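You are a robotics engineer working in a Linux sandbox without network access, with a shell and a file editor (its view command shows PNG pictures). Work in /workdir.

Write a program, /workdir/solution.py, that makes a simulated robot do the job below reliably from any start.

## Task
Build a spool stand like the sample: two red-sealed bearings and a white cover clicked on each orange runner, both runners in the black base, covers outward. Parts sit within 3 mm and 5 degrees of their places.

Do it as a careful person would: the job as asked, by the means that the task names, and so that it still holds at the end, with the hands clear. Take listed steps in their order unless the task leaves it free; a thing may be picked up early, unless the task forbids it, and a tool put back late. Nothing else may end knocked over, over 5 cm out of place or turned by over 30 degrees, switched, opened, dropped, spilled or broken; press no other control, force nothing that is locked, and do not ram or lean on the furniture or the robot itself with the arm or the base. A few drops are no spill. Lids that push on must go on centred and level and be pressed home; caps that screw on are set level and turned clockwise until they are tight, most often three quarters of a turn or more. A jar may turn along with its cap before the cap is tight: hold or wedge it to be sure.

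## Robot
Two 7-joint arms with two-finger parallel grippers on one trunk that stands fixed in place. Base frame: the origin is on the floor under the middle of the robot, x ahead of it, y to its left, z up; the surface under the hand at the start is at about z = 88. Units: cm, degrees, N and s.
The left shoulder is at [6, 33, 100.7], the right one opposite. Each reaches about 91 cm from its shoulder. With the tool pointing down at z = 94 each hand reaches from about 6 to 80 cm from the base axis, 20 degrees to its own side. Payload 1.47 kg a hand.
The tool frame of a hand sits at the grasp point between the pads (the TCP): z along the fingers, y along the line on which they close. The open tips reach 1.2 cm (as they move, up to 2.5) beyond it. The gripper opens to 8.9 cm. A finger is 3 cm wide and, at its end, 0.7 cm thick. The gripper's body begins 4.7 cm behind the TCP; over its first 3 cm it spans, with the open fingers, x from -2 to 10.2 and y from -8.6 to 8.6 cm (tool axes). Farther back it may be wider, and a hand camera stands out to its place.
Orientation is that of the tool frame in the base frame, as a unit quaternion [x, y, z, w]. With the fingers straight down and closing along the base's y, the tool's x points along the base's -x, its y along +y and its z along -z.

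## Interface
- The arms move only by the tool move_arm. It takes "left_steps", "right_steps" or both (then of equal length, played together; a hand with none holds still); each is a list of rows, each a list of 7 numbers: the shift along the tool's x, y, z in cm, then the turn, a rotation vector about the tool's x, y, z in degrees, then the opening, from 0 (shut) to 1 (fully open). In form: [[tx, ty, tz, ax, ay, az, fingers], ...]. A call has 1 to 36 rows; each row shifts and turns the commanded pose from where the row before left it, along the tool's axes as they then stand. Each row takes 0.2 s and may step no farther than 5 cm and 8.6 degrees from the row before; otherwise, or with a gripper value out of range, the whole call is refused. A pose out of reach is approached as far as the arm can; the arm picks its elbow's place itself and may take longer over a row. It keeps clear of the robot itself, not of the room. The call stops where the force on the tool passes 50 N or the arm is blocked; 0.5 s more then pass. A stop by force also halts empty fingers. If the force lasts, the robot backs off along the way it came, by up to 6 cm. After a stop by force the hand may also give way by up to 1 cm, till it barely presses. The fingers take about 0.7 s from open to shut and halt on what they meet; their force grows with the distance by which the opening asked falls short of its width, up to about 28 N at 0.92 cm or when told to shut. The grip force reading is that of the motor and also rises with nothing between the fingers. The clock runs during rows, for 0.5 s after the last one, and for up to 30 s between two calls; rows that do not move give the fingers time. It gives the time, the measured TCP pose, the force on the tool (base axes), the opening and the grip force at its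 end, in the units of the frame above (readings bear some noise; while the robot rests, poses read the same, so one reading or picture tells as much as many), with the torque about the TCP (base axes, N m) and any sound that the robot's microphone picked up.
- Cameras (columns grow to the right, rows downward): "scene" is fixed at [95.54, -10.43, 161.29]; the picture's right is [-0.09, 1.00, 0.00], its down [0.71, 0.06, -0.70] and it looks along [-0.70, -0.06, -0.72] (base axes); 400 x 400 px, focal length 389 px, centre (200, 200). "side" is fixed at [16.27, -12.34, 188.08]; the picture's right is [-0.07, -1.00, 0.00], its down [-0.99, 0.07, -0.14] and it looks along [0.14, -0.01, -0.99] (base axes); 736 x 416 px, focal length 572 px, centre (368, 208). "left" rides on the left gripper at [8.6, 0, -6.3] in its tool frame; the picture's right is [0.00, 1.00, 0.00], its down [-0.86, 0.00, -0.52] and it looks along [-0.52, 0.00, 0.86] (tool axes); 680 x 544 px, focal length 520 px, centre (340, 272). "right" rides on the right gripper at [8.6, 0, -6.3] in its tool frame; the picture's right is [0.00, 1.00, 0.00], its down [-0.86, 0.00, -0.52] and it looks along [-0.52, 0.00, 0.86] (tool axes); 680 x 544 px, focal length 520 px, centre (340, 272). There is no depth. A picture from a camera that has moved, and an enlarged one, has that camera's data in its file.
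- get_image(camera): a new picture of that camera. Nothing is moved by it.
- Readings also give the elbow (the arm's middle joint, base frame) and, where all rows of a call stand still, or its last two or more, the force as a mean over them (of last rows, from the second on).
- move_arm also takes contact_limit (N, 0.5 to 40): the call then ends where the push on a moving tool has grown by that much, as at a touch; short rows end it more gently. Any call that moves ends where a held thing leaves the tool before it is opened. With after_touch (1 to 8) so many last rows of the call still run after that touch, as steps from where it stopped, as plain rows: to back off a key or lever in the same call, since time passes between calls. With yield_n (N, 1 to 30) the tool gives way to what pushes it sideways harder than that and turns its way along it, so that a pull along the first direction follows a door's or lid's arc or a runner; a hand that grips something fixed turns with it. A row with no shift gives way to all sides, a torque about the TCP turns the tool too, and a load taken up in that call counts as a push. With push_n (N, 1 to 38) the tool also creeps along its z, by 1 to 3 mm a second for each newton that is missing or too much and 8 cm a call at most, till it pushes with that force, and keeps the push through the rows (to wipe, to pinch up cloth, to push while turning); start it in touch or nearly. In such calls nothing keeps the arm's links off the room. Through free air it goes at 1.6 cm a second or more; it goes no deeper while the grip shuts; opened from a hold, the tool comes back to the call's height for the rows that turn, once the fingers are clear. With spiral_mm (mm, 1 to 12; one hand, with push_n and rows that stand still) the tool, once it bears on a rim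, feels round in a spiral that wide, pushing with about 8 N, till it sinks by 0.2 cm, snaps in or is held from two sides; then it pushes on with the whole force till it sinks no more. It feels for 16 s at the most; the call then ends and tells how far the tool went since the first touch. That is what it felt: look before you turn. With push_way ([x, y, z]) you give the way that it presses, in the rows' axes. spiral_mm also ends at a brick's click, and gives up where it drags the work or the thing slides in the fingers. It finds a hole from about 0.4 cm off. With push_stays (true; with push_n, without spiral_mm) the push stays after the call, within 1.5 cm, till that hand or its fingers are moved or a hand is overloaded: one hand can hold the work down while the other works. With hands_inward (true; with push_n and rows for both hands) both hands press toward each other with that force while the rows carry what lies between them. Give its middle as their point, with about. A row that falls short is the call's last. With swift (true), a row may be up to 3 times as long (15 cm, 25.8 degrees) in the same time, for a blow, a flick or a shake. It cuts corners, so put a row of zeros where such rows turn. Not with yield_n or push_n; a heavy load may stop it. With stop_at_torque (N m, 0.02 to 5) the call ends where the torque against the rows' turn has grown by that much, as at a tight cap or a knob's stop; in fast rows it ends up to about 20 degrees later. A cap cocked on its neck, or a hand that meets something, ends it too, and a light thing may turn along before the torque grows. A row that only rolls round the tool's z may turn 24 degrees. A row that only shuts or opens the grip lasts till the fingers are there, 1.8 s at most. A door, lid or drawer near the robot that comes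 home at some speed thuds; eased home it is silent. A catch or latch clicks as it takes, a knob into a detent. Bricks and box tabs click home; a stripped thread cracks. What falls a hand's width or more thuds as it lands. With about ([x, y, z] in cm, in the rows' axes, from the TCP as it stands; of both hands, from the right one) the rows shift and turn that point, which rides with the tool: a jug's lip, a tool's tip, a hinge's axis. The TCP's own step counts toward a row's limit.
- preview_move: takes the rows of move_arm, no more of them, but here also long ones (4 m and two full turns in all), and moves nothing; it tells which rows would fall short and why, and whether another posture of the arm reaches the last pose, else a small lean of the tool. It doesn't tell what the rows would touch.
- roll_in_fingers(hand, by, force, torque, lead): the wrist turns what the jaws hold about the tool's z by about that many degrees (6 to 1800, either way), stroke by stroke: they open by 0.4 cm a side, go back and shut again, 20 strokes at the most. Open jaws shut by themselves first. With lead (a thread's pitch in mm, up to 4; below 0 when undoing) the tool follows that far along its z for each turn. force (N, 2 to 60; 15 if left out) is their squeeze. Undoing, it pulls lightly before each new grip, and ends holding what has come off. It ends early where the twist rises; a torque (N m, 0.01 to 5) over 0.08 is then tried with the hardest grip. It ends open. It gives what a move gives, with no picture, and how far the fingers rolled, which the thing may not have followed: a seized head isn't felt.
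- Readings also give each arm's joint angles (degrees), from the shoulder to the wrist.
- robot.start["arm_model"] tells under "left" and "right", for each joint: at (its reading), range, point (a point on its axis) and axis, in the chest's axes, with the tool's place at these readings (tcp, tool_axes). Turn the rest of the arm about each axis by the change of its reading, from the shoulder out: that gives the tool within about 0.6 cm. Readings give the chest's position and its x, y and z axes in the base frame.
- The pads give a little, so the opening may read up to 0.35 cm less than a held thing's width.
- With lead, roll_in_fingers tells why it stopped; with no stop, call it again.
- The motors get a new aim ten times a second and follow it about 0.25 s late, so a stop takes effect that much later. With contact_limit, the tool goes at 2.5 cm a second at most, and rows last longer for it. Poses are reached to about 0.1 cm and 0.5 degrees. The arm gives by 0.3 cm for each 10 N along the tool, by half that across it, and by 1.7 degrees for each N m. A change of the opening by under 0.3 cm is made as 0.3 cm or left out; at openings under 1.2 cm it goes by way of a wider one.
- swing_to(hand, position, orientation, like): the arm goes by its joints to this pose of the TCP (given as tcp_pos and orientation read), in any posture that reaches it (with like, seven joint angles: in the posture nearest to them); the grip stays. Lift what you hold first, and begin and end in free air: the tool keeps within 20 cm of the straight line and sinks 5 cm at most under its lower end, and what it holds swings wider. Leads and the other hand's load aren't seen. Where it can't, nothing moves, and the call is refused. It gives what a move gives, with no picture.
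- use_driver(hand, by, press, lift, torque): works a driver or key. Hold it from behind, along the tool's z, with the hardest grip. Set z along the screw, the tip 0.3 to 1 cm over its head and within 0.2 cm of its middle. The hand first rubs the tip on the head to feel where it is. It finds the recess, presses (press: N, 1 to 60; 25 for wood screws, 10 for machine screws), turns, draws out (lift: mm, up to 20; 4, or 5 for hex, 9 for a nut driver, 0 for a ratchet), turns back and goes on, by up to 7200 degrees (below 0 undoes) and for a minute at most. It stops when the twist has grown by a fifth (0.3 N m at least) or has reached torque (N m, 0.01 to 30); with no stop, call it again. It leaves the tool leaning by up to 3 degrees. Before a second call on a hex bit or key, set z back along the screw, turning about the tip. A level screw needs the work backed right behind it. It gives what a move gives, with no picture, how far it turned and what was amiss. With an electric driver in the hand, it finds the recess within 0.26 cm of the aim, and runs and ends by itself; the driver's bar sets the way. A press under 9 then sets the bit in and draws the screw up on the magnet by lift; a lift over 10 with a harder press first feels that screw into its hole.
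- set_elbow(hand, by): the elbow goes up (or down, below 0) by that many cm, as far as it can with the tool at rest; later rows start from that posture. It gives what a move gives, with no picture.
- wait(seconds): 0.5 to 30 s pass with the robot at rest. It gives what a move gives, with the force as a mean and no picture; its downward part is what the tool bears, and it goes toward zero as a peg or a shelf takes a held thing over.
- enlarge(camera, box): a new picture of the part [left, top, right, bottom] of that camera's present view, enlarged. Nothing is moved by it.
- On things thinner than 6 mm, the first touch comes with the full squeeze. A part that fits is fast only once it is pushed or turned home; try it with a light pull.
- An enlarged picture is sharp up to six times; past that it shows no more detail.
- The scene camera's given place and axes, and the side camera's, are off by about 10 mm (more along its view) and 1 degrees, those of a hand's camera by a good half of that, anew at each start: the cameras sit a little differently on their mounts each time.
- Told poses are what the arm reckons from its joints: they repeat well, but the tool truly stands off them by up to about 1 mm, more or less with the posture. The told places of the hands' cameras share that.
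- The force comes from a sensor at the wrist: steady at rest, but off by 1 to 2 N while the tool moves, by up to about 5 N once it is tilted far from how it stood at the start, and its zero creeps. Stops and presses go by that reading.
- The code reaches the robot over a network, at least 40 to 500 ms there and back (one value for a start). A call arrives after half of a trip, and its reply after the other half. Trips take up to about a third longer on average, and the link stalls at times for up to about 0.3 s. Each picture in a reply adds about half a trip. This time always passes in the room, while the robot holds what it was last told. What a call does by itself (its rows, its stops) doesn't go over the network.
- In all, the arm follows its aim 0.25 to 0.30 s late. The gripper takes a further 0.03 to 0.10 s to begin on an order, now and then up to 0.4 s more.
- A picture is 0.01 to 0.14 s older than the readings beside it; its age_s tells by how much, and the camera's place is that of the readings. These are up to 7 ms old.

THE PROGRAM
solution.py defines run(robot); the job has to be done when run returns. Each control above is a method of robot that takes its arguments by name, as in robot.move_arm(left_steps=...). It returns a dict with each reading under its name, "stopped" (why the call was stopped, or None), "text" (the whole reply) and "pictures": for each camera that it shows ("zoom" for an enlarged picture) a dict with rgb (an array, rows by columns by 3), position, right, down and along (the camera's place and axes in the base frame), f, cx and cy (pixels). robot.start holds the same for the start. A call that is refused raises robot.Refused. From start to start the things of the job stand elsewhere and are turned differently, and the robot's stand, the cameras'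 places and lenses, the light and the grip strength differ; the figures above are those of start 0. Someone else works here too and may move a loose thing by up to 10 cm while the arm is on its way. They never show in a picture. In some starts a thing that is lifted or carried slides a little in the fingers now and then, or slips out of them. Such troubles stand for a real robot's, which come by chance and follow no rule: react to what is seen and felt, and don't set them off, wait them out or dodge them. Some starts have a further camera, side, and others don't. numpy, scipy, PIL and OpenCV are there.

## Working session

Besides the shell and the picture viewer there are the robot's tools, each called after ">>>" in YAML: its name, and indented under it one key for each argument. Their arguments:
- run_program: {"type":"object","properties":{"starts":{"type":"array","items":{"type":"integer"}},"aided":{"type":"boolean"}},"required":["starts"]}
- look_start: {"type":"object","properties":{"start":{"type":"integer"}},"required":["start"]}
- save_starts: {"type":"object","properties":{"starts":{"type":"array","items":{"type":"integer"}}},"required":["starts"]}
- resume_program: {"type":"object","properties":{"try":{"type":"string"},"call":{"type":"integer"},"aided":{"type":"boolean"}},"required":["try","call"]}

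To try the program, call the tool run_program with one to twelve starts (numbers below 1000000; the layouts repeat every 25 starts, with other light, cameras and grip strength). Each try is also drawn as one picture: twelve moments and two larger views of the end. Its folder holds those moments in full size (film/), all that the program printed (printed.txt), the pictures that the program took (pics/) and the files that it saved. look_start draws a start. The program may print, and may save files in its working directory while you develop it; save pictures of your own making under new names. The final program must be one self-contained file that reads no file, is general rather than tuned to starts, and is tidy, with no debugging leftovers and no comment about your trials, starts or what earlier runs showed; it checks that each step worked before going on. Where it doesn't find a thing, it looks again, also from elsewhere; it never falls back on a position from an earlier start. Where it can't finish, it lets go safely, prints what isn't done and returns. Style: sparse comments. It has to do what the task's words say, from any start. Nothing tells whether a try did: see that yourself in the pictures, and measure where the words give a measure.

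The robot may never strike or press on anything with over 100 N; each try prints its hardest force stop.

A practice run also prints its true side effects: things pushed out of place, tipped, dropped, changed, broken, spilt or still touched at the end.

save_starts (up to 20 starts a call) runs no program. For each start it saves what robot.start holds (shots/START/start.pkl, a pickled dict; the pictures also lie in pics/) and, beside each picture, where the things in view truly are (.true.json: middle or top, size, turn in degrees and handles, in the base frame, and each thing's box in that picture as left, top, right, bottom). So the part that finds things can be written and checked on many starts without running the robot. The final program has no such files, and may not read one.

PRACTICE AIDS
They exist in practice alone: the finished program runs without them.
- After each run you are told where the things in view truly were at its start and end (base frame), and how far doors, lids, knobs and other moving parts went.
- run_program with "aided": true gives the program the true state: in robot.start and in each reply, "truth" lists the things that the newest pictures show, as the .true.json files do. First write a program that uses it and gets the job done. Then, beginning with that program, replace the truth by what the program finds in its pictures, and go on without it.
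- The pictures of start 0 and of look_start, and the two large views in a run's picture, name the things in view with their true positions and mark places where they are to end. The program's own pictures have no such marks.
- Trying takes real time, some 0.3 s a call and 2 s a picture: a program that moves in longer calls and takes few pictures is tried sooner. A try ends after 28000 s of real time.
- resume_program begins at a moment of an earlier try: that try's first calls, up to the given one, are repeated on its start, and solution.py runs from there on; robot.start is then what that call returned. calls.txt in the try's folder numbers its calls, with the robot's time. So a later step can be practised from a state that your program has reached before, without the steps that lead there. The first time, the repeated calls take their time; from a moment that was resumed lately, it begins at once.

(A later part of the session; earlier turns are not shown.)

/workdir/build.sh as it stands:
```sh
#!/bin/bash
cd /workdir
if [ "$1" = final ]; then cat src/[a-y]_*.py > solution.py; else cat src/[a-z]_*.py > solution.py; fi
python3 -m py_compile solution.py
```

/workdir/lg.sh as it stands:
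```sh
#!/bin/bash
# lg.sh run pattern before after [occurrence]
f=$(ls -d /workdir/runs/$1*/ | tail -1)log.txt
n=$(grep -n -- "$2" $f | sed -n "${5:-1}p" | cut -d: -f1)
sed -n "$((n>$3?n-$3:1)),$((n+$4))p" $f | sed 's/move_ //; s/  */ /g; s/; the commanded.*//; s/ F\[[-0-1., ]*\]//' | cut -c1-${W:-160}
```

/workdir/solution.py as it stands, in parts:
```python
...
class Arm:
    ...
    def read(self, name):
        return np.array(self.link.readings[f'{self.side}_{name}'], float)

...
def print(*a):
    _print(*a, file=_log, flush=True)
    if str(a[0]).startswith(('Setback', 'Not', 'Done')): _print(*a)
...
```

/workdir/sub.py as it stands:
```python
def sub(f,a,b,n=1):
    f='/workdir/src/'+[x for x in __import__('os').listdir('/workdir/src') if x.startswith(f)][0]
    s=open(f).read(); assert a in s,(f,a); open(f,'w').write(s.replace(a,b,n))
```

```bash
cd /workdir; W=140 ./lg.sh 030_start1055 "cover slipped" 12 34 2
```

```text
 #105 257.6 r (56.41,-1.51,101.84 y91.8 t179.9) F[-0.3, -0.7, 0.1] w5.97 j7=-48 e-29,124 
 #106 259.4 r (56.26,-1.45,101.86 y83.1 t179.9) F[-0.6, -0.4, 0.0] w5.97 j7=-39 e-29,124 
 fit#107 refit (54.56,-0.06,90.16 y-96.8 t2.7) d[ 0.02 -0.01 -0.05][-0.11 -0.21 -0.01] s0.94 n161
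 fit#107 refit (54.32,-0.03,88.15 y-96.9 t0.0) d[-0. -0.21 0. ][ 0. 0. -0.04] s0.69 n97
 #108 263.1 r (56.26,-1.44,101.86 y83.1 t179.9) F[-0.2, -0.7, 0.0] w4.77 j7=-39 e-29,124 
 #109 264.4 r (56.39,-0.22,97.60 y83.1 t179.8) F[-0.3, -0.6, 0.2] w4.77 j7=-38 e-28,124 
 #110 267.6 r (56.35,-0.24,92.59 y83.2 t179.7) F[-0.6, -0.7, 0.1] w4.77 j7=-37 e-29,123 7 
 #111 270.6 r (56.35,-0.23,92.62 y83.2 t179.9) F[-0.7, -0.7, 0.3] w3.72 j7=-37 e-29,123 
 #112 272.1 r (56.35,-0.30,95.18 y83.1 t179.8) F[-0.2, -0.7, -0.1] w3.72 j7=-37 e-29,123 
FORCED cover cover(54.53,-0.13,92.81 y-96.9 t0.1)
 #113 273.4 r (56.34,-0.29,95.15 y83.2 t179.9) F[-0.7, -0.5, 0.1] w5.19 j7=-37 e-29,123 
 #114 275.0 r (56.34,-0.29,95.14 y83.2 t179.9) F[-0.6, -0.4, 0.0] w0.0 j7=-37 e-29,123 
Setback: a cover slipped out of the right hand.
> find runner(54.89,-0.16,88.15 y-96.1 t0.0)
 #115 276.7 r (56.34,-0.30,95.14 y83.2 t179.7) F[-0.2, -0.5, -0.1] w8.88 j7=-37 e-29,123 
> search R runner(54.89,-0.16,88.15 y-96.1 t0.0)
 #116 280.6 r (52.05,-0.25,114.15 y-0.3 t149.3) F[-0.3, -1.0, -0.5] w8.88 j7=50 e-30,130 
 #118 283.5 r (46.02,9.75,114.12 y0.1 t148.9) F[0.0, -1.1, -0.4] w8.88 j7=66 e-27,129 
 #120 287.0 r (58.03,-10.29,114.12 y-0.0 t148.9) F[-0.2, -1.1, -0.6] w8.88 j7=34 e-31,130 
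 #122 290.1 r (47.70,-0.29,113.38 y0.2 t129.3) F[0.1, -1.4, -0.9] w8.88 j7=66 e-29,130 
 #124 293.4 r (59.94,13.67,114.16 y0.0 t149.0) F[-0.1, -1.0, -0.5] w8.88 j7=57 e-18,119 
 #126 297.4 r (41.93,-14.22,114.21 y0.1 t149.1) F[-0.1, -1.0, -0.5] w8.88 j7=21 e-30,126 
Setback: a runner cannot be found.
 #128 300.6 r (29.93,-34.89,114.04 y0.1 t179.4) F[-0.5, -0.5, 0.1] w8.88 j7=-4 e-32,126 
> find bearing(57.37,-4.67,89.00 y-96.1 t0.0)
> search R bearing(57.37,-4.67,89.00 y-96.1 t0.0)
 #129 304.3 r (53.35,-4.76,113.99 y-0.0 t149.0) F[0.0, -1.3, -0.5] w8.88 j7=42 e-30,130 
 #131 307.3 r (47.31,5.31,114.09 y-0.1 t149.0) F[0.0, -1.3, -0.6] w8.88 j7=60 e-29,130 
 #133 310.8 r (59.27,-14.68,114.08 y0.1 t149.1) F[0.1, -1.2, -0.4] w8.88 j7=26 e-31,130 
 #135 314.2 r (48.88,-4.64,113.28 y0.3 t128.9) F[-0.4, -1.4, -0.9] w8.88 j7=51 e-27,128 
 #137 317.6 r (61.26,9.31,114.22 y-0.2 t149.0) F[-0.2, -1.2, -0.7] w8.88 j7=59 e-23,122 
 #139 320.7 r (57.23,3.05,114.22 y-0.1 t148.8) F[-0.2, -1.4, -0.4] w8.88 j7=61 e-31,127 
 #140 322.2 swing r (57.29,3.05,114.19 y-0.2 t149.0) F[-0.4, -1.2, -0.5] w8.88 j7=59 e-30,127 
 #141 325.1 r (43.27,-18.68,114.12 y-0.2 t149.0) F[-0.1, -0.9, -0.7] w8.88 j7=11 e-28,126 
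 #143 330.1 r (55.26,-15.42,104.01 y-100.9 t179.8) F[-0.4, -0.4, -0.1] w8.88 j7=130 e-34,128 
 #145 334.2 r (65.70,-11.90,104.07 y-41.0 t179.9) F[-0.5, -0.5, 0.1] w8.88 j7=76 e-32,119 
 #147 341.1 r (49.09,2.52,103.98 y138.9 t179.8) F[-0.5, -0.7, -0.2] w8.88 j7=-69 e-34,120 
Setback: a bearing cannot be found.
 #149 344.1 swing r (49.11,2.47,103.98 y139.1 t179.8) F[-0.6, -0.8, -0.2] w8.88 j7=-88 e-29,126 
 #150 348.7 r (29.79,-34.75,114.14 y-0.5 t179.7) F[-0.9, -0.5, -0.2] w8.88 j7=-24 e-20,124 
> find bearing(57.37,-4.67,89.00 y-96.1 t0.0)
> search R bearing(57.37,-4.67,89.00 y-96.1 t0.0)
 #151 352.4 r (53.21,-4.60,114.26 y-0.2 t149.3) F[-0.1, -0.9, -0.7] w8.88 j7=10 e-16,124 
 #153 355.4 r (47.10,5.30,114.14 y0.0 t148.7) F[-0.4, -0.9, -0.8] w8.88 j7=21 e-14,122 
 #155 358.9 r (59.24,-14.67,114.28 y0.2 t149.0) F[-0.5, -1.0, -0.7] w8.88 j7=-1 e-18,126 
 #157 362.8 r (56.05,-4.91,94.90 y28.8 t179.8) F[-0.4, -0.8, 0.2] w8.88 j7=-21 e-15,123 
 fit#158 refit (57.19,-4.85,88.49 y-103.6 t6.1) d[0.62 0.4 1.34][-8.8 -1.08 -6.79] s0.53 n55
```

```bash
cd /workdir; cat > p.py <<'EOF'
from sub import sub
sub('f', """        for part in sorted(reversed(self.parts), key=lambda part: part.fallen):
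            if part.lost:""", """        for part in sorted(reversed(self.parts), key=lambda part: (part.kind == 'bearing', not part.fallen)):
            if part.lost:""")
EOF
python3 p.py; ./build.sh; W=150 ./lg.sh 030_start1054 "met something" 14 6; echo; W=150 ./lg.sh 030_start1059 "met something" 14 6
```

```text
 fit#129 refit (41.65,4.82,88.28 y-108.3 t4.1) d[ 0.06 -0.05 -0.09][ 0.32 -0.35 0.17] s0.97 n203
 fit#129 refit (41.48,4.75,88.02 y-106.7 t0.0) d[ 0.09 -0.12 0. ][0. 0. 1.55] s0.70 n160
> straighten cover(41.65,4.82,88.28 y-108.3 t4.1)
> pick R cover(41.65,4.82,88.28 y-108.3 t4.1) grip(w3.70 lean0 x1.1)
 #130 260.4 r (29.87,-34.91,114.10 y-0.3 t179.8) F[-0.8, -0.6, -1.0] w6.01 j7=-14 e-26,125 
 #131 261.4 l (42.33,3.83,101.03 y23.2 t180.0) F[0.1, -0.3, -0.2] w8.89 j7=63 e31,130 
 #132 263.3 swing l (42.34,3.85,101.06 y23.2 t180.0) F[0.1, -0.2, 0.0] w8.89 j7=62 e30,130 
 #133 266.5 l (30.03,35.00,113.96 y-0.1 t179.7) F[0.1, 0.0, 0.2] w8.89 j7=15 e44,124 
 #134 270.3 r (42.86,3.20,99.81 y71.7 t179.4) F[-0.5, -0.6, -1.3] w6.01 j7=-21 e-29,129 
 fit#135 refit (41.68,4.88,88.45 y-108.3 t4.7) d[-0.08 0.01 0.17][-0.55 0.86 -0.01] s0.95 n264
 fit#135 refit (41.58,4.73,88.06 y-107.8 t0.0) d[ 0.13 -0.03 0.01][0. 0. 0.42] s0.57 n163
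 #136 274.0 r (42.86,3.19,99.83 y71.7 t179.6) F[-0.8, -0.8, -1.1] w4.81 j7=-21 e-29,129 
 #137 275.1 r (43.07,3.04,95.58 y71.8 t178.9) F[-0.6, -0.7, -1.3] w4.81 j7=-21 e-29,129 
 #138 278.1 r (43.13,3.17,91.18 y71.8 t178.9) F[-1.3, -0.6, 0.4] w4.81 j7=-18 e-29,128 7 TOUCH 
Setback: the right hand met something on its way.
 #139 279.3 r (43.14,3.13,94.96 y71.8 t178.8) F[-0.9, -0.9, -1.7] w4.81 j7=-20 e-29,128 
> find runner(46.60,10.57,88.00 y-85.7 t0.0)
> search L runner(46.60,10.57,88.00 y-85.7 t0.0)
 #140 282.7 r (29.80,-35.04,113.95 y-0.1 t179.7) F[-1.1, -0.7, -0.8] w4.81 j7=-15 e-25,125 
 #141 285.5 l (43.63,10.55,114.13 y-0.3 t149.1) F[0.3, -0.2, 0.1] w8.89 j7=44 e37,129 
> find cover(41.68,4.88,88.45 y-108.3 t4.7)

 fit#76 refit (37.62,13.76,88.02 y69.9 t0.0) d[-0.01 -0.01 -0.01][ 0. 0. -0.07] s0.98 n362
 fit#76 refit (37.61,13.76,88.01 y69.9 t0.0) d[-0. 0.01 -0.03][ 0. 0. -0.] s0.99 n367
 #77 175.1 l (35.32,13.62,100.05 y28.0 t179.8) F[-0.4, 0.2, 0.4] w8.87 j7=60 e36,130 
 fit#78 refit (37.60,13.73,87.99 y69.9 t0.0) d[-0.03 0. -0.02][0. 0. 0.05] s0.98 n241
> pick R runner(37.60,13.73,87.99 y69.9 t0.0) grip(w4.83 lean0 x0.0)
 #79 177.2 r (30.00,-35.01,114.03 y0.0 t179.9) w5.97 j7=-24 e-20,124 
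 #80 179.5 l (30.06,35.00,114.11 y-0.2 t179.7) F[0.1, 0.2, 0.1] w8.87 j7=14 e43,124 
 #81 180.9 swing r (29.99,-34.99,114.05 y0.0 t179.9) w5.97 j7=-13 e-27,126 
 #82 184.6 r (36.19,13.00,100.94 y69.9 t179.8) F[-0.1, -0.2, 0.2] w5.97 j7=0 e-26,126 
 #83 186.0 r (35.99,12.99,100.01 y69.9 t179.7) F[0.2, -0.1, -0.2] w5.97 j7=0 e-26,127 7 
 fit#84 refit (37.62,13.74,88.08 y70.2 t0.0) d[ 0.01 -0.02 0.09][0. 0. 0.29] s0.92 n214
 #85 187.3 r (35.99,13.00,100.01 y69.9 t179.7) F[0.0, -0.1, -0.2] w5.97 j7=0 e-26,127 
 #86 188.3 r (36.37,14.22,95.38 y69.9 t179.6) F[0.4, -0.4, 0.2] w5.97 j7=3 e-25,125 
 #87 190.6 r (36.50,14.23,92.27 y70.3 t179.7) F[0.6, 0.1, 0.6] w5.97 j7=3 e-25,125 7 TOUCH 
Setback: the right hand met something on its way.
 #88 191.6 r (36.46,14.20,94.98 y70.3 t179.9) F[0.2, 0.6, 0.0] w5.97 j7=2 e-25,125 
> find runner(37.62,13.74,88.08 y70.2 t0.0)
> search L runner(37.62,13.74,88.08 y70.2 t0.0)
 #89 196.3 r (29.95,-35.10,113.90 y-0.1 t179.6) w5.97 j7=-14 e-26,125 
 #90 198.6 l (32.33,14.11,114.10 y-0.1 t149.1) F[-0.3, 0.4, 0.5] w8.87 j7=43 e42,124 
> pick L bearing(38.01,1.14,88.00 y0.0 t0.0) grip(w2.20 lean0 x0.0)
```

```bash
cd /workdir; sed -n '1,/^class Shape/p' src/a_geom.py; cat src/c_arm.py
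```

```text
"""Builds a spool stand: bearings and a cover on each runner, both runners upright in the base.

Units are cm, degrees and N. Poses are 4 x 4 matrices in the robot's base frame.
"""
import contextlib
import copy
import functools
import itertools

import cv2
import numpy as np
from scipy import ndimage
from scipy.optimize import least_squares
from scipy.spatial import ConvexHull
from scipy.spatial.distance import cdist
from scipy.spatial.transform import Rotation

inv = np.linalg.inv
norm = np.linalg.norm


class Trouble(Exception):
    """A step did not work."""


class Hindered(Trouble):
    """A hand could not do as it was told."""


# ---------------------------------------------------------------- poses

def frame(rotation=np.eye(3), origin=(0, 0, 0)):
    pose = np.eye(4)
    pose[:3, :3], pose[:3, 3] = rotation, origin
    return pose


def shift(x=0.0, y=0.0, z=0.0):
    return frame(origin=(x, y, z))


def twist(vector):
    """Pose from a shift and a rotation vector."""
    return frame(cv2.Rodrigues(np.radians(np.asarray(vector[3:], float)))[0], vector[:3])


def turn(x=0.0, y=0.0, z=0.0):
    return twist((0, 0, 0, x, y, z))


def rotvec(pose):
    return Rotation.from_matrix(pose[:3, :3]).as_rotvec(degrees=True)


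def apply(pose, points):
    return np.asarray(points, float) @ pose[:3, :3].T + pose[:3, 3]


def raised(pose, by):
    return shift(z=by) @ pose


def heading(vector):
    return np.degrees(np.arctan2(vector[1], vector[0]))


def wrap(angle):
    return (angle + 180) % 360 - 180


def angle_between(a, b):
    return np.degrees(np.arctan2(norm(np.cross(a, b)), np.dot(a, b)))


DOWN = turn(y=180)
UP = np.array([0.0, 0.0, 1.0])
TABLE = 88.0


# ---------------------------------------------------------------- shapes of the parts
# Runner and cover: x along the part, y from the edge that meets the base, z out of the lower face.

PLATE, WIDTH, TONGUE, PEG_TOP, COVER_SEAT, RIB = 0.8, 3.68, 1.15, 2.2, 1.6, 0.3
AXLES, MIDDLE_PEG = ((-4.215, 2.95), (4.215, 2.95)), (0.0, 1.1)
BEARING_RADIUS, SEAL_RADIUS, BEARING_HEIGHT, BEARING_SEAT = 1.1, 0.915, 0.7, 0.85
BASE_HEIGHT, SLOT_OFFSET = 1.5, 1.35
THICKNESS = COVER_SEAT + PLATE + RIB
ON_PEG_AND_TONGUE = 142


def circle(centre, radius, count=24):
    angles = np.arange(count) * 2 * np.pi / count
    return np.asarray(centre) + radius * np.c_[np.cos(angles), np.sin(angles)]


def rectangle(x0, x1, y0, y1):
    return np.array([(x0, y0), (x1, y0), (x1, y1), (x0, y1)], float)


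def level(outline, z):
    return np.c_[outline, np.full(len(outline), z)]


def prism(outline, z0, z1):
    return np.vstack([level(outline, z0), level(outline, z1)])


class Shape:
# ---------------------------------------------------------------- the arms

FULL_OPENING = 8.9
ELBOW_HOUSING = 12.0
MOST_OVERHANG = 2.0
CROSSING = 25.5  # how far a hand may go to the side where the other one is parked


class Chain:
    """Kinematics of one arm, for postures with the elbow up."""

    def __init__(self, start, side):
        model = start['arm_model'][side]
        chest = frame(np.transpose(start['chest axes']), start['chest position'])
        self.at, self.range = np.array(model['at']), np.array(model['range'])
        self.points, self.axes = apply(chest, model['point']), np.array(model['axis']) @ chest[:3, :3].T
        self.tool = chest @ frame(np.transpose(model['tool_axes']), model['tcp'])
        self.shoulder = self.points[0]
        self.roll_sense = np.sign(self.axes[6] @ self.tool[:3, 2])
        self.span = norm(self.points[3] - self.shoulder) + norm(self.points[4] - self.points[3])
        wrist = apply(inv(self.tool), self.points[5])
        self.wrist_back, self.wrist_side = -wrist[2], norm(wrist[:2])

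    def forward(self, joints):
        pose, points, axes = np.eye(4), [], []
        for angle, point, axis in zip(joints - self.at, self.points, self.axes):
            points.append(apply(pose, point))
            axes.append(pose[:3, :3] @ axis)
            rotation = cv2.Rodrigues(np.radians(angle) * axis)[0]
            pose = pose @ frame(rotation, point - rotation @ point)
        return pose @ self.tool, np.array(points), np.array(axes)

    def step(self, joints, goal, lean=None):
        """The least change of the joints toward the goal; with lean, the elbow goes that far to the left."""
        pose, points, axes = self.forward(joints)
        miss = np.r_[goal[:3, 3] - pose[:3, 3], 30 * np.radians(rotvec(goal @ inv(pose)))]
        slopes = np.vstack([np.cross(axes, pose[:3, 3] - points).T, 30 * axes.T])
        if lean is not None:
            left = self.leftward(points)
            miss = np.r_[miss, lean - (points[3] - self.shoulder) @ left]
            slopes = np.vstack([slopes, np.cross(axes, points[3] - points) @ left * (np.arange(7) < 3)])
        change = np.degrees(slopes.T @ np.linalg.solve(slopes @ slopes.T + 0.5 * np.eye(len(miss)), miss))
        return joints + change * min(1, 20 / max(abs(change).max(), 1e-9)), norm(miss)

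    def leftward(self, points):
        left = np.cross(UP, points[4] - self.shoulder)
        return left / norm(left)

    def solve(self, goal, lean=0):
        bearing = heading(goal[:3, 3] - self.wrist_back * goal[:3, 2] - self.shoulder)
        joints = np.array([bearing * self.axes[0, 2], 15, 0, 70, 0, 55, 0.0])
        joints[6] = self.roll_sense * lean_and_roll(inv(self.forward(joints)[0]) @ goal)[1]
        for leaning in np.linspace(0, lean, abs(lean) // 2 + 1):
            for _ in range(40):
                joints, miss = self.step(joints, goal, leaning)
                if miss < 0.3:
                    break
            else:
                return None
        joints[6] = wrap(joints[6])
        return joints

    def follow(self, joints, way):
        """The postures in which the arm would pass these poses."""
        for goal in way:
            for _ in range(2):
                joints, _ = self.step(joints, goal)
            yield joints

    def overhang(self, joints):
        """How far the elbow's housing or the wrist sticks out beyond the robot's own width."""
        _, points, axes = self.forward(joints)
        outermost = np.vstack([points[3] - ELBOW_HOUSING * axes[3], points[4:]])
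        return abs(outermost[:, 1]).max() - abs(self.shoulder[1]) - ELBOW_HOUSING - 1

    def lean(self, joints):
        points = self.forward(joints)[1]
        return (points[3] - self.shoulder) @ self.leftward(points)

    def awkwardness(self, joints):
        """Above 0 where the arm sticks out sideways, nears a joint's limit or nears the shoulder's dead point."""
        liveness = np.hypot(np.sin(np.radians(joints[1])), np.cos(np.radians(joints[2])))
        return max(self.overhang(joints) - 0.3, (abs(self.lean(joints)) - 20) / 4, (abs(joints[2]) - 130) / 20,
                   (10 - self.margin(joints)) / 5, (0.4 - liveness) * 5, 0)

    def prospect(self, joints, way):
        """The cost of following the way from this posture, and how many of its poses are passed at ease."""
        awkwardness = [self.awkwardness(posture) for posture in self.follow(joints, way)]
        easy = next((count for count, value in enumerate(awkwardness) if value > 0), len(way))
        return max(awkwardness) + 5 * (1 - easy / len(way)), easy

    def margin(self, joints):
        """The least angle between a joint and its limit."""
        return (np.ptp(self.range, 1) / 2 - abs(joints - self.range.mean(1))).min()

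    def slack(self, goal):
        """How far the arm is from being stretched."""
        shoulder = apply(inv(goal), self.shoulder)
        return self.span - np.hypot(norm(shoulder[:2]) - self.wrist_side, shoulder[2] + self.wrist_back)

    def strain(self, goal):
        """0 for an easy pose, about 1 near a limit of the arm, infinite beyond it."""
        slack, outward = self.slack(goal), goal[:3, 3] - self.shoulder
        if slack < 1 or norm(outward[:2]) < 20:
            return np.inf
        roll = abs(wrap(heading(goal[:3, 0]) - heading(outward)))
        if goal[2, 2] > -0.995:
            joints = self.solve(goal)
            if joints is None or joints[5] < 18 or self.margin(joints) < 10 or self.overhang(joints) > 4:
                return np.inf
            roll = abs(joints[6])
        return ramp(slack, 3, 1) + ramp(roll, 110, 155) + roll / 900 if roll < 155 else np.inf


def lean_and_roll(step):
    """Splits a turn into the lean of the z axis (a rotation vector) and the roll about it."""
    axis = np.cross(UP, step[:3, 2])
    lean = axis / max(norm(axis), 1e-9) * angle_between(UP, step[:3, 2])
    return lean, heading((turn(*-lean) @ step)[:3, 0])


def straight_way(start, goal, pace, extra_roll=0):
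    lean, roll = lean_and_roll(inv(start) @ goal)
    roll, way = roll + extra_roll, goal[:3, 3] - start[:3, 3]
    count = int(max(norm(way) / pace, np.hypot(norm(lean), roll) / 8)) + 1
    return [shift(*(t * way)) @ start @ turn(*(t * lean)) @ turn(z=t * roll) for t in np.linspace(0, 1, count + 1)]


def squared(hold, part, opening):
    """The hold once the pads have turned a tilted part flat, or on edge."""
    on_edge = part.kind != 'bearing' and opening < THICKNESS + 0.4
    axis = hold[:3, 2] if on_edge else max(hold[:3, :2].T, key=lambda axis: abs(axis[1]))
    lean = np.cross(axis * np.sign(axis[1]), (0, 1, 0))
    rotation = cv2.Rodrigues(lean * np.arcsin(norm(lean)) / max(norm(lean), 1e-9))[0]
    centre = apply(hold, part.shape.centre)
    return frame(rotation, centre - rotation @ centre) @ hold


class Link:
    """The robot, and its latest readings."""

    def __init__(self, robot):
        self.robot, self.readings, self.snapped = robot, dict(robot.start), False

    def __call__(self, control, **arguments):
        try:
            reply = getattr(self.robot, control)(**arguments)
        except self.robot.Refused as refusal:
            raise Trouble(f'{control} was refused: {refusal}') from None
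        self.readings.update(reply)
        self.snapped |= 'snap' in str(reply.get('heard'))
        return reply


class Arm:
    def __init__(self, link, side):
        self.link, self.side = link, side
        self.sign = 1 if side == 'left' else -1
        self.chain = Chain(link.readings, side)
        self.aim, self.asked_opening = self.pose, FULL_OPENING
        self.correction, self.wood, self.table = np.eye(4), None, TABLE
        self.load = self.hold = None
        self.lens = link.readings['pictures'][side]
        self.mount = inv(self.pose) @ told_pose(self.lens)
        self.mishaps = []

    def read(self, name):
        return np.array(self.link.readings[f'{self.side}_{name}'], float)

    @property
    def pose(self):
        return frame(Rotation.from_quat(self.read('orientation')).as_matrix(), self.read('tcp_pos'))

    @property
    def opening(self):
        return float(self.read('grip_width'))

    @property
    def grips(self):
        return self.opening > self.asked_opening + 0.45

    @property
    def joints(self):
        return self.read('joint angles')

    @property
    def fingers(self):
        return finger_shape(self.opening).at(self.pose)

    def reaches(self, pose, spare=1.0):
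        across = -self.sign * apply(pose, hand_points(4.0)[0])[:, 1]
        return self.chain.slack(pose) > spare and across.max() < CROSSING

    def fail(self, pose, reason):
        self.mishaps.append(pose)
        raise Hindered(f'the {self.side} hand {reason}')

    def wariness(self, pose):
        """A cost on poses like those at which something went wrong before, even with the fingers swapped."""
        turns = [inv(pose) @ mishap for mishap in self.mishaps if norm((pose - mishap)[:2, 3]) < 2]
        return sum(1.0 * (norm(rotvec(step)) < 20) + 2.5 * (abs(step[1, 1]) > 0.94) for step in turns)

    def play(self, steps, **options):
        rows = [[*map(float, step), self.asked_opening / FULL_OPENING] for step in steps]
        for first in range(0, len(rows), 36):
            reply = self.link('move_arm', **{f'{self.side}_steps': rows[first:first + 36]}, **options)
            if reply['stopped']:
                break
        return reply

    def way_to(self, goal, pace=3.5, start=None):
        """Poses on a straight line, rolling the way that the last joint allows."""
        start = self.aim if start is None else start
        roll, joints = lean_and_roll(inv(start) @ goal)[1], self.chain.solve(goal)
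        extra = 0
        if joints is not None and abs(roll) > 15:
            needed = self.chain.roll_sense * (joints[6] - self.joints[6])
            extra = 360 * round((needed - roll) / 360)
        return straight_way(start, goal, pace, extra)

    def keeps_in(self, goal):
        limit = max(MOST_OVERHANG, self.chain.overhang(self.joints) + 0.3)
        return all(self.chain.overhang(joints) < limit for joints in self.chain.follow(self.joints, self.way_to(goal)))

    def move(self, goal, pace=3.5, settle=0, touch=None):
        """Goes to the goal; with touch, only until the push has grown by that many newtons."""
        if not self.keeps_in(goal):
            if self.sign * self.chain.lean(self.joints) > 0:
                self.link('set_elbow', hand=self.side, by=20)
            if not self.keeps_in(goal):
                self.fail(goal, 'has no room for its arm')
        way = self.way_to(goal, pace)
        steps = [np.r_[step[:3, 3], rotvec(step)] for step in (inv(a) @ b for a, b in zip(way, way[1:]))]
        reply = self.play(steps + [np.zeros(6)] * settle, **({'contact_limit': touch} if touch else {}))
        miss = inv(goal) @ self.pose
        if not reply['stopped'] and norm(self.read('wrist_force')) > 4:
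            self.aim = goal
        elif reply['stopped'] or norm(miss[:3, 3]) > 0.25 or norm(rotvec(miss)) > 1.5:
            self.aim = self.pose
        else:
            self.aim = goal @ twist(0.6 * np.r_[miss[:3, 3], rotvec(miss)])
        self.check_load()
        if not touch and (reply['stopped'] or norm(miss[:3, 3]) > 2.5):
            self.fail(goal, 'fell short')
        return reply

    def prepare_for(self, way):
        """Changes to a posture from which the way is easier to follow, if there is one."""
        now, _ = self.chain.prospect(self.joints, way)
        postures = [self.chain.solve(way[0], lean) for lean in (6, 0, 11, 16, -6)] if now else []
        costed = [(self.chain.prospect(joints, way)[0], joints) for joints in postures
                  if joints is not None and abs(joints[6] - self.joints[6]) < 150
                  and self.chain.overhang(joints) < MOST_OVERHANG]
        cost, joints = min(costed, key=lambda option: option[0], default=(np.inf, None))
        if cost < now - 0.25:
            self.swing(way[0], joints)

    def swing(self, pose, joints):
        try:
            reply = self.link('swing_to', hand=self.side, position=pose[:3, 3].tolist(), like=joints.tolist(),
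                              orientation=Rotation.from_matrix(pose[:3, :3]).as_quat().tolist())
        except Trouble:
            return
        self.aim = self.pose
        self.check_load()
        if reply['stopped']:
            self.fail(pose, 'was stopped')

    def approach(self, goal, pace=0.5, settle=0):
        """Goes to a goal near other things, slowly enough to stop at a touch."""
        stopped = self.move(goal, pace, settle, touch=7)['stopped']
        if norm((self.pose - goal)[:3, 3]) > (0.3 if stopped else 0.6):
            self.fail(goal, 'met something on its way' if stopped else 'fell short')

    def move_exactly(self, goal):
        for _ in range(3):
            self.move(goal, pace=1.5, settle=2)
            miss = inv(goal) @ self.pose
            if norm(miss[:2, 3]) < 0.06 and abs(miss[2, 3]) < 0.12 and norm(rotvec(miss)) < 0.5:
                return

    def press(self, pace):
        """Pushes along the fingers, harder and harder, until something snaps."""
        start = self.aim
        for force in (18, 28, 40):
            self.move(start @ shift(z=3.0), pace, touch=force)
            if self.link.snapped:
                return

    def back_off(self, distance):
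        self.move(self.aim @ shift(z=-distance), pace=1.5)

    def set_opening(self, opening):
        opening = float(np.clip(opening, 0, FULL_OPENING))
        if abs(opening - self.asked_opening) > 0.05:
            self.asked_opening = opening
            self.play([np.zeros(6)])

    def take(self, part, hold, width):
        if part.askew:
            self.asked_opening = 0.0
            self.play([np.zeros(6)] * 8, yield_n=6)
            self.aim, hold = self.pose, inv(self.pose) @ part.pose
        else:
            self.set_opening(width - 1.2)
        if not self.grips or self.opening > width + 0.35:
            self.set_opening(width + 1.0)
            self.fail(self.aim, f'missed a {part.kind}')
        self.load, self.hold = part, squared(hold, part, self.opening) if part.fallen else hold

    def check_load(self):
        part = self.load
        if part is None:
            return
        part.pose = self.pose @ self.hold
        if not self.grips:
            self.load = None
            part.fall()
            raise Trouble(f'a {part.kind} slipped out of the {self.side} hand')

    def release(self, gap=1.0):
        self.load = None
        self.set_opening(self.opening + gap)
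```

```bash
cd /workdir && cat build.sh && ./build.sh final && wc solution.py && awk 'length>120' solution.py | head; grep -nE "truth|open\(|JUDGE|pickle|imwrite|np\.save|dev" solution.py | head -20; python -c "import ast;ast.parse(open('solution.py').read());print('ok')"
```

```text
#!/bin/bash
cd /workdir
if [ "$1" = final ]; then cat src/[a-y]_*.py > solution.py; else cat src/[a-z]_*.py > solution.py; fi
python3 -m py_compile solution.py
  2217  12087 105705 solution.py
ok
```

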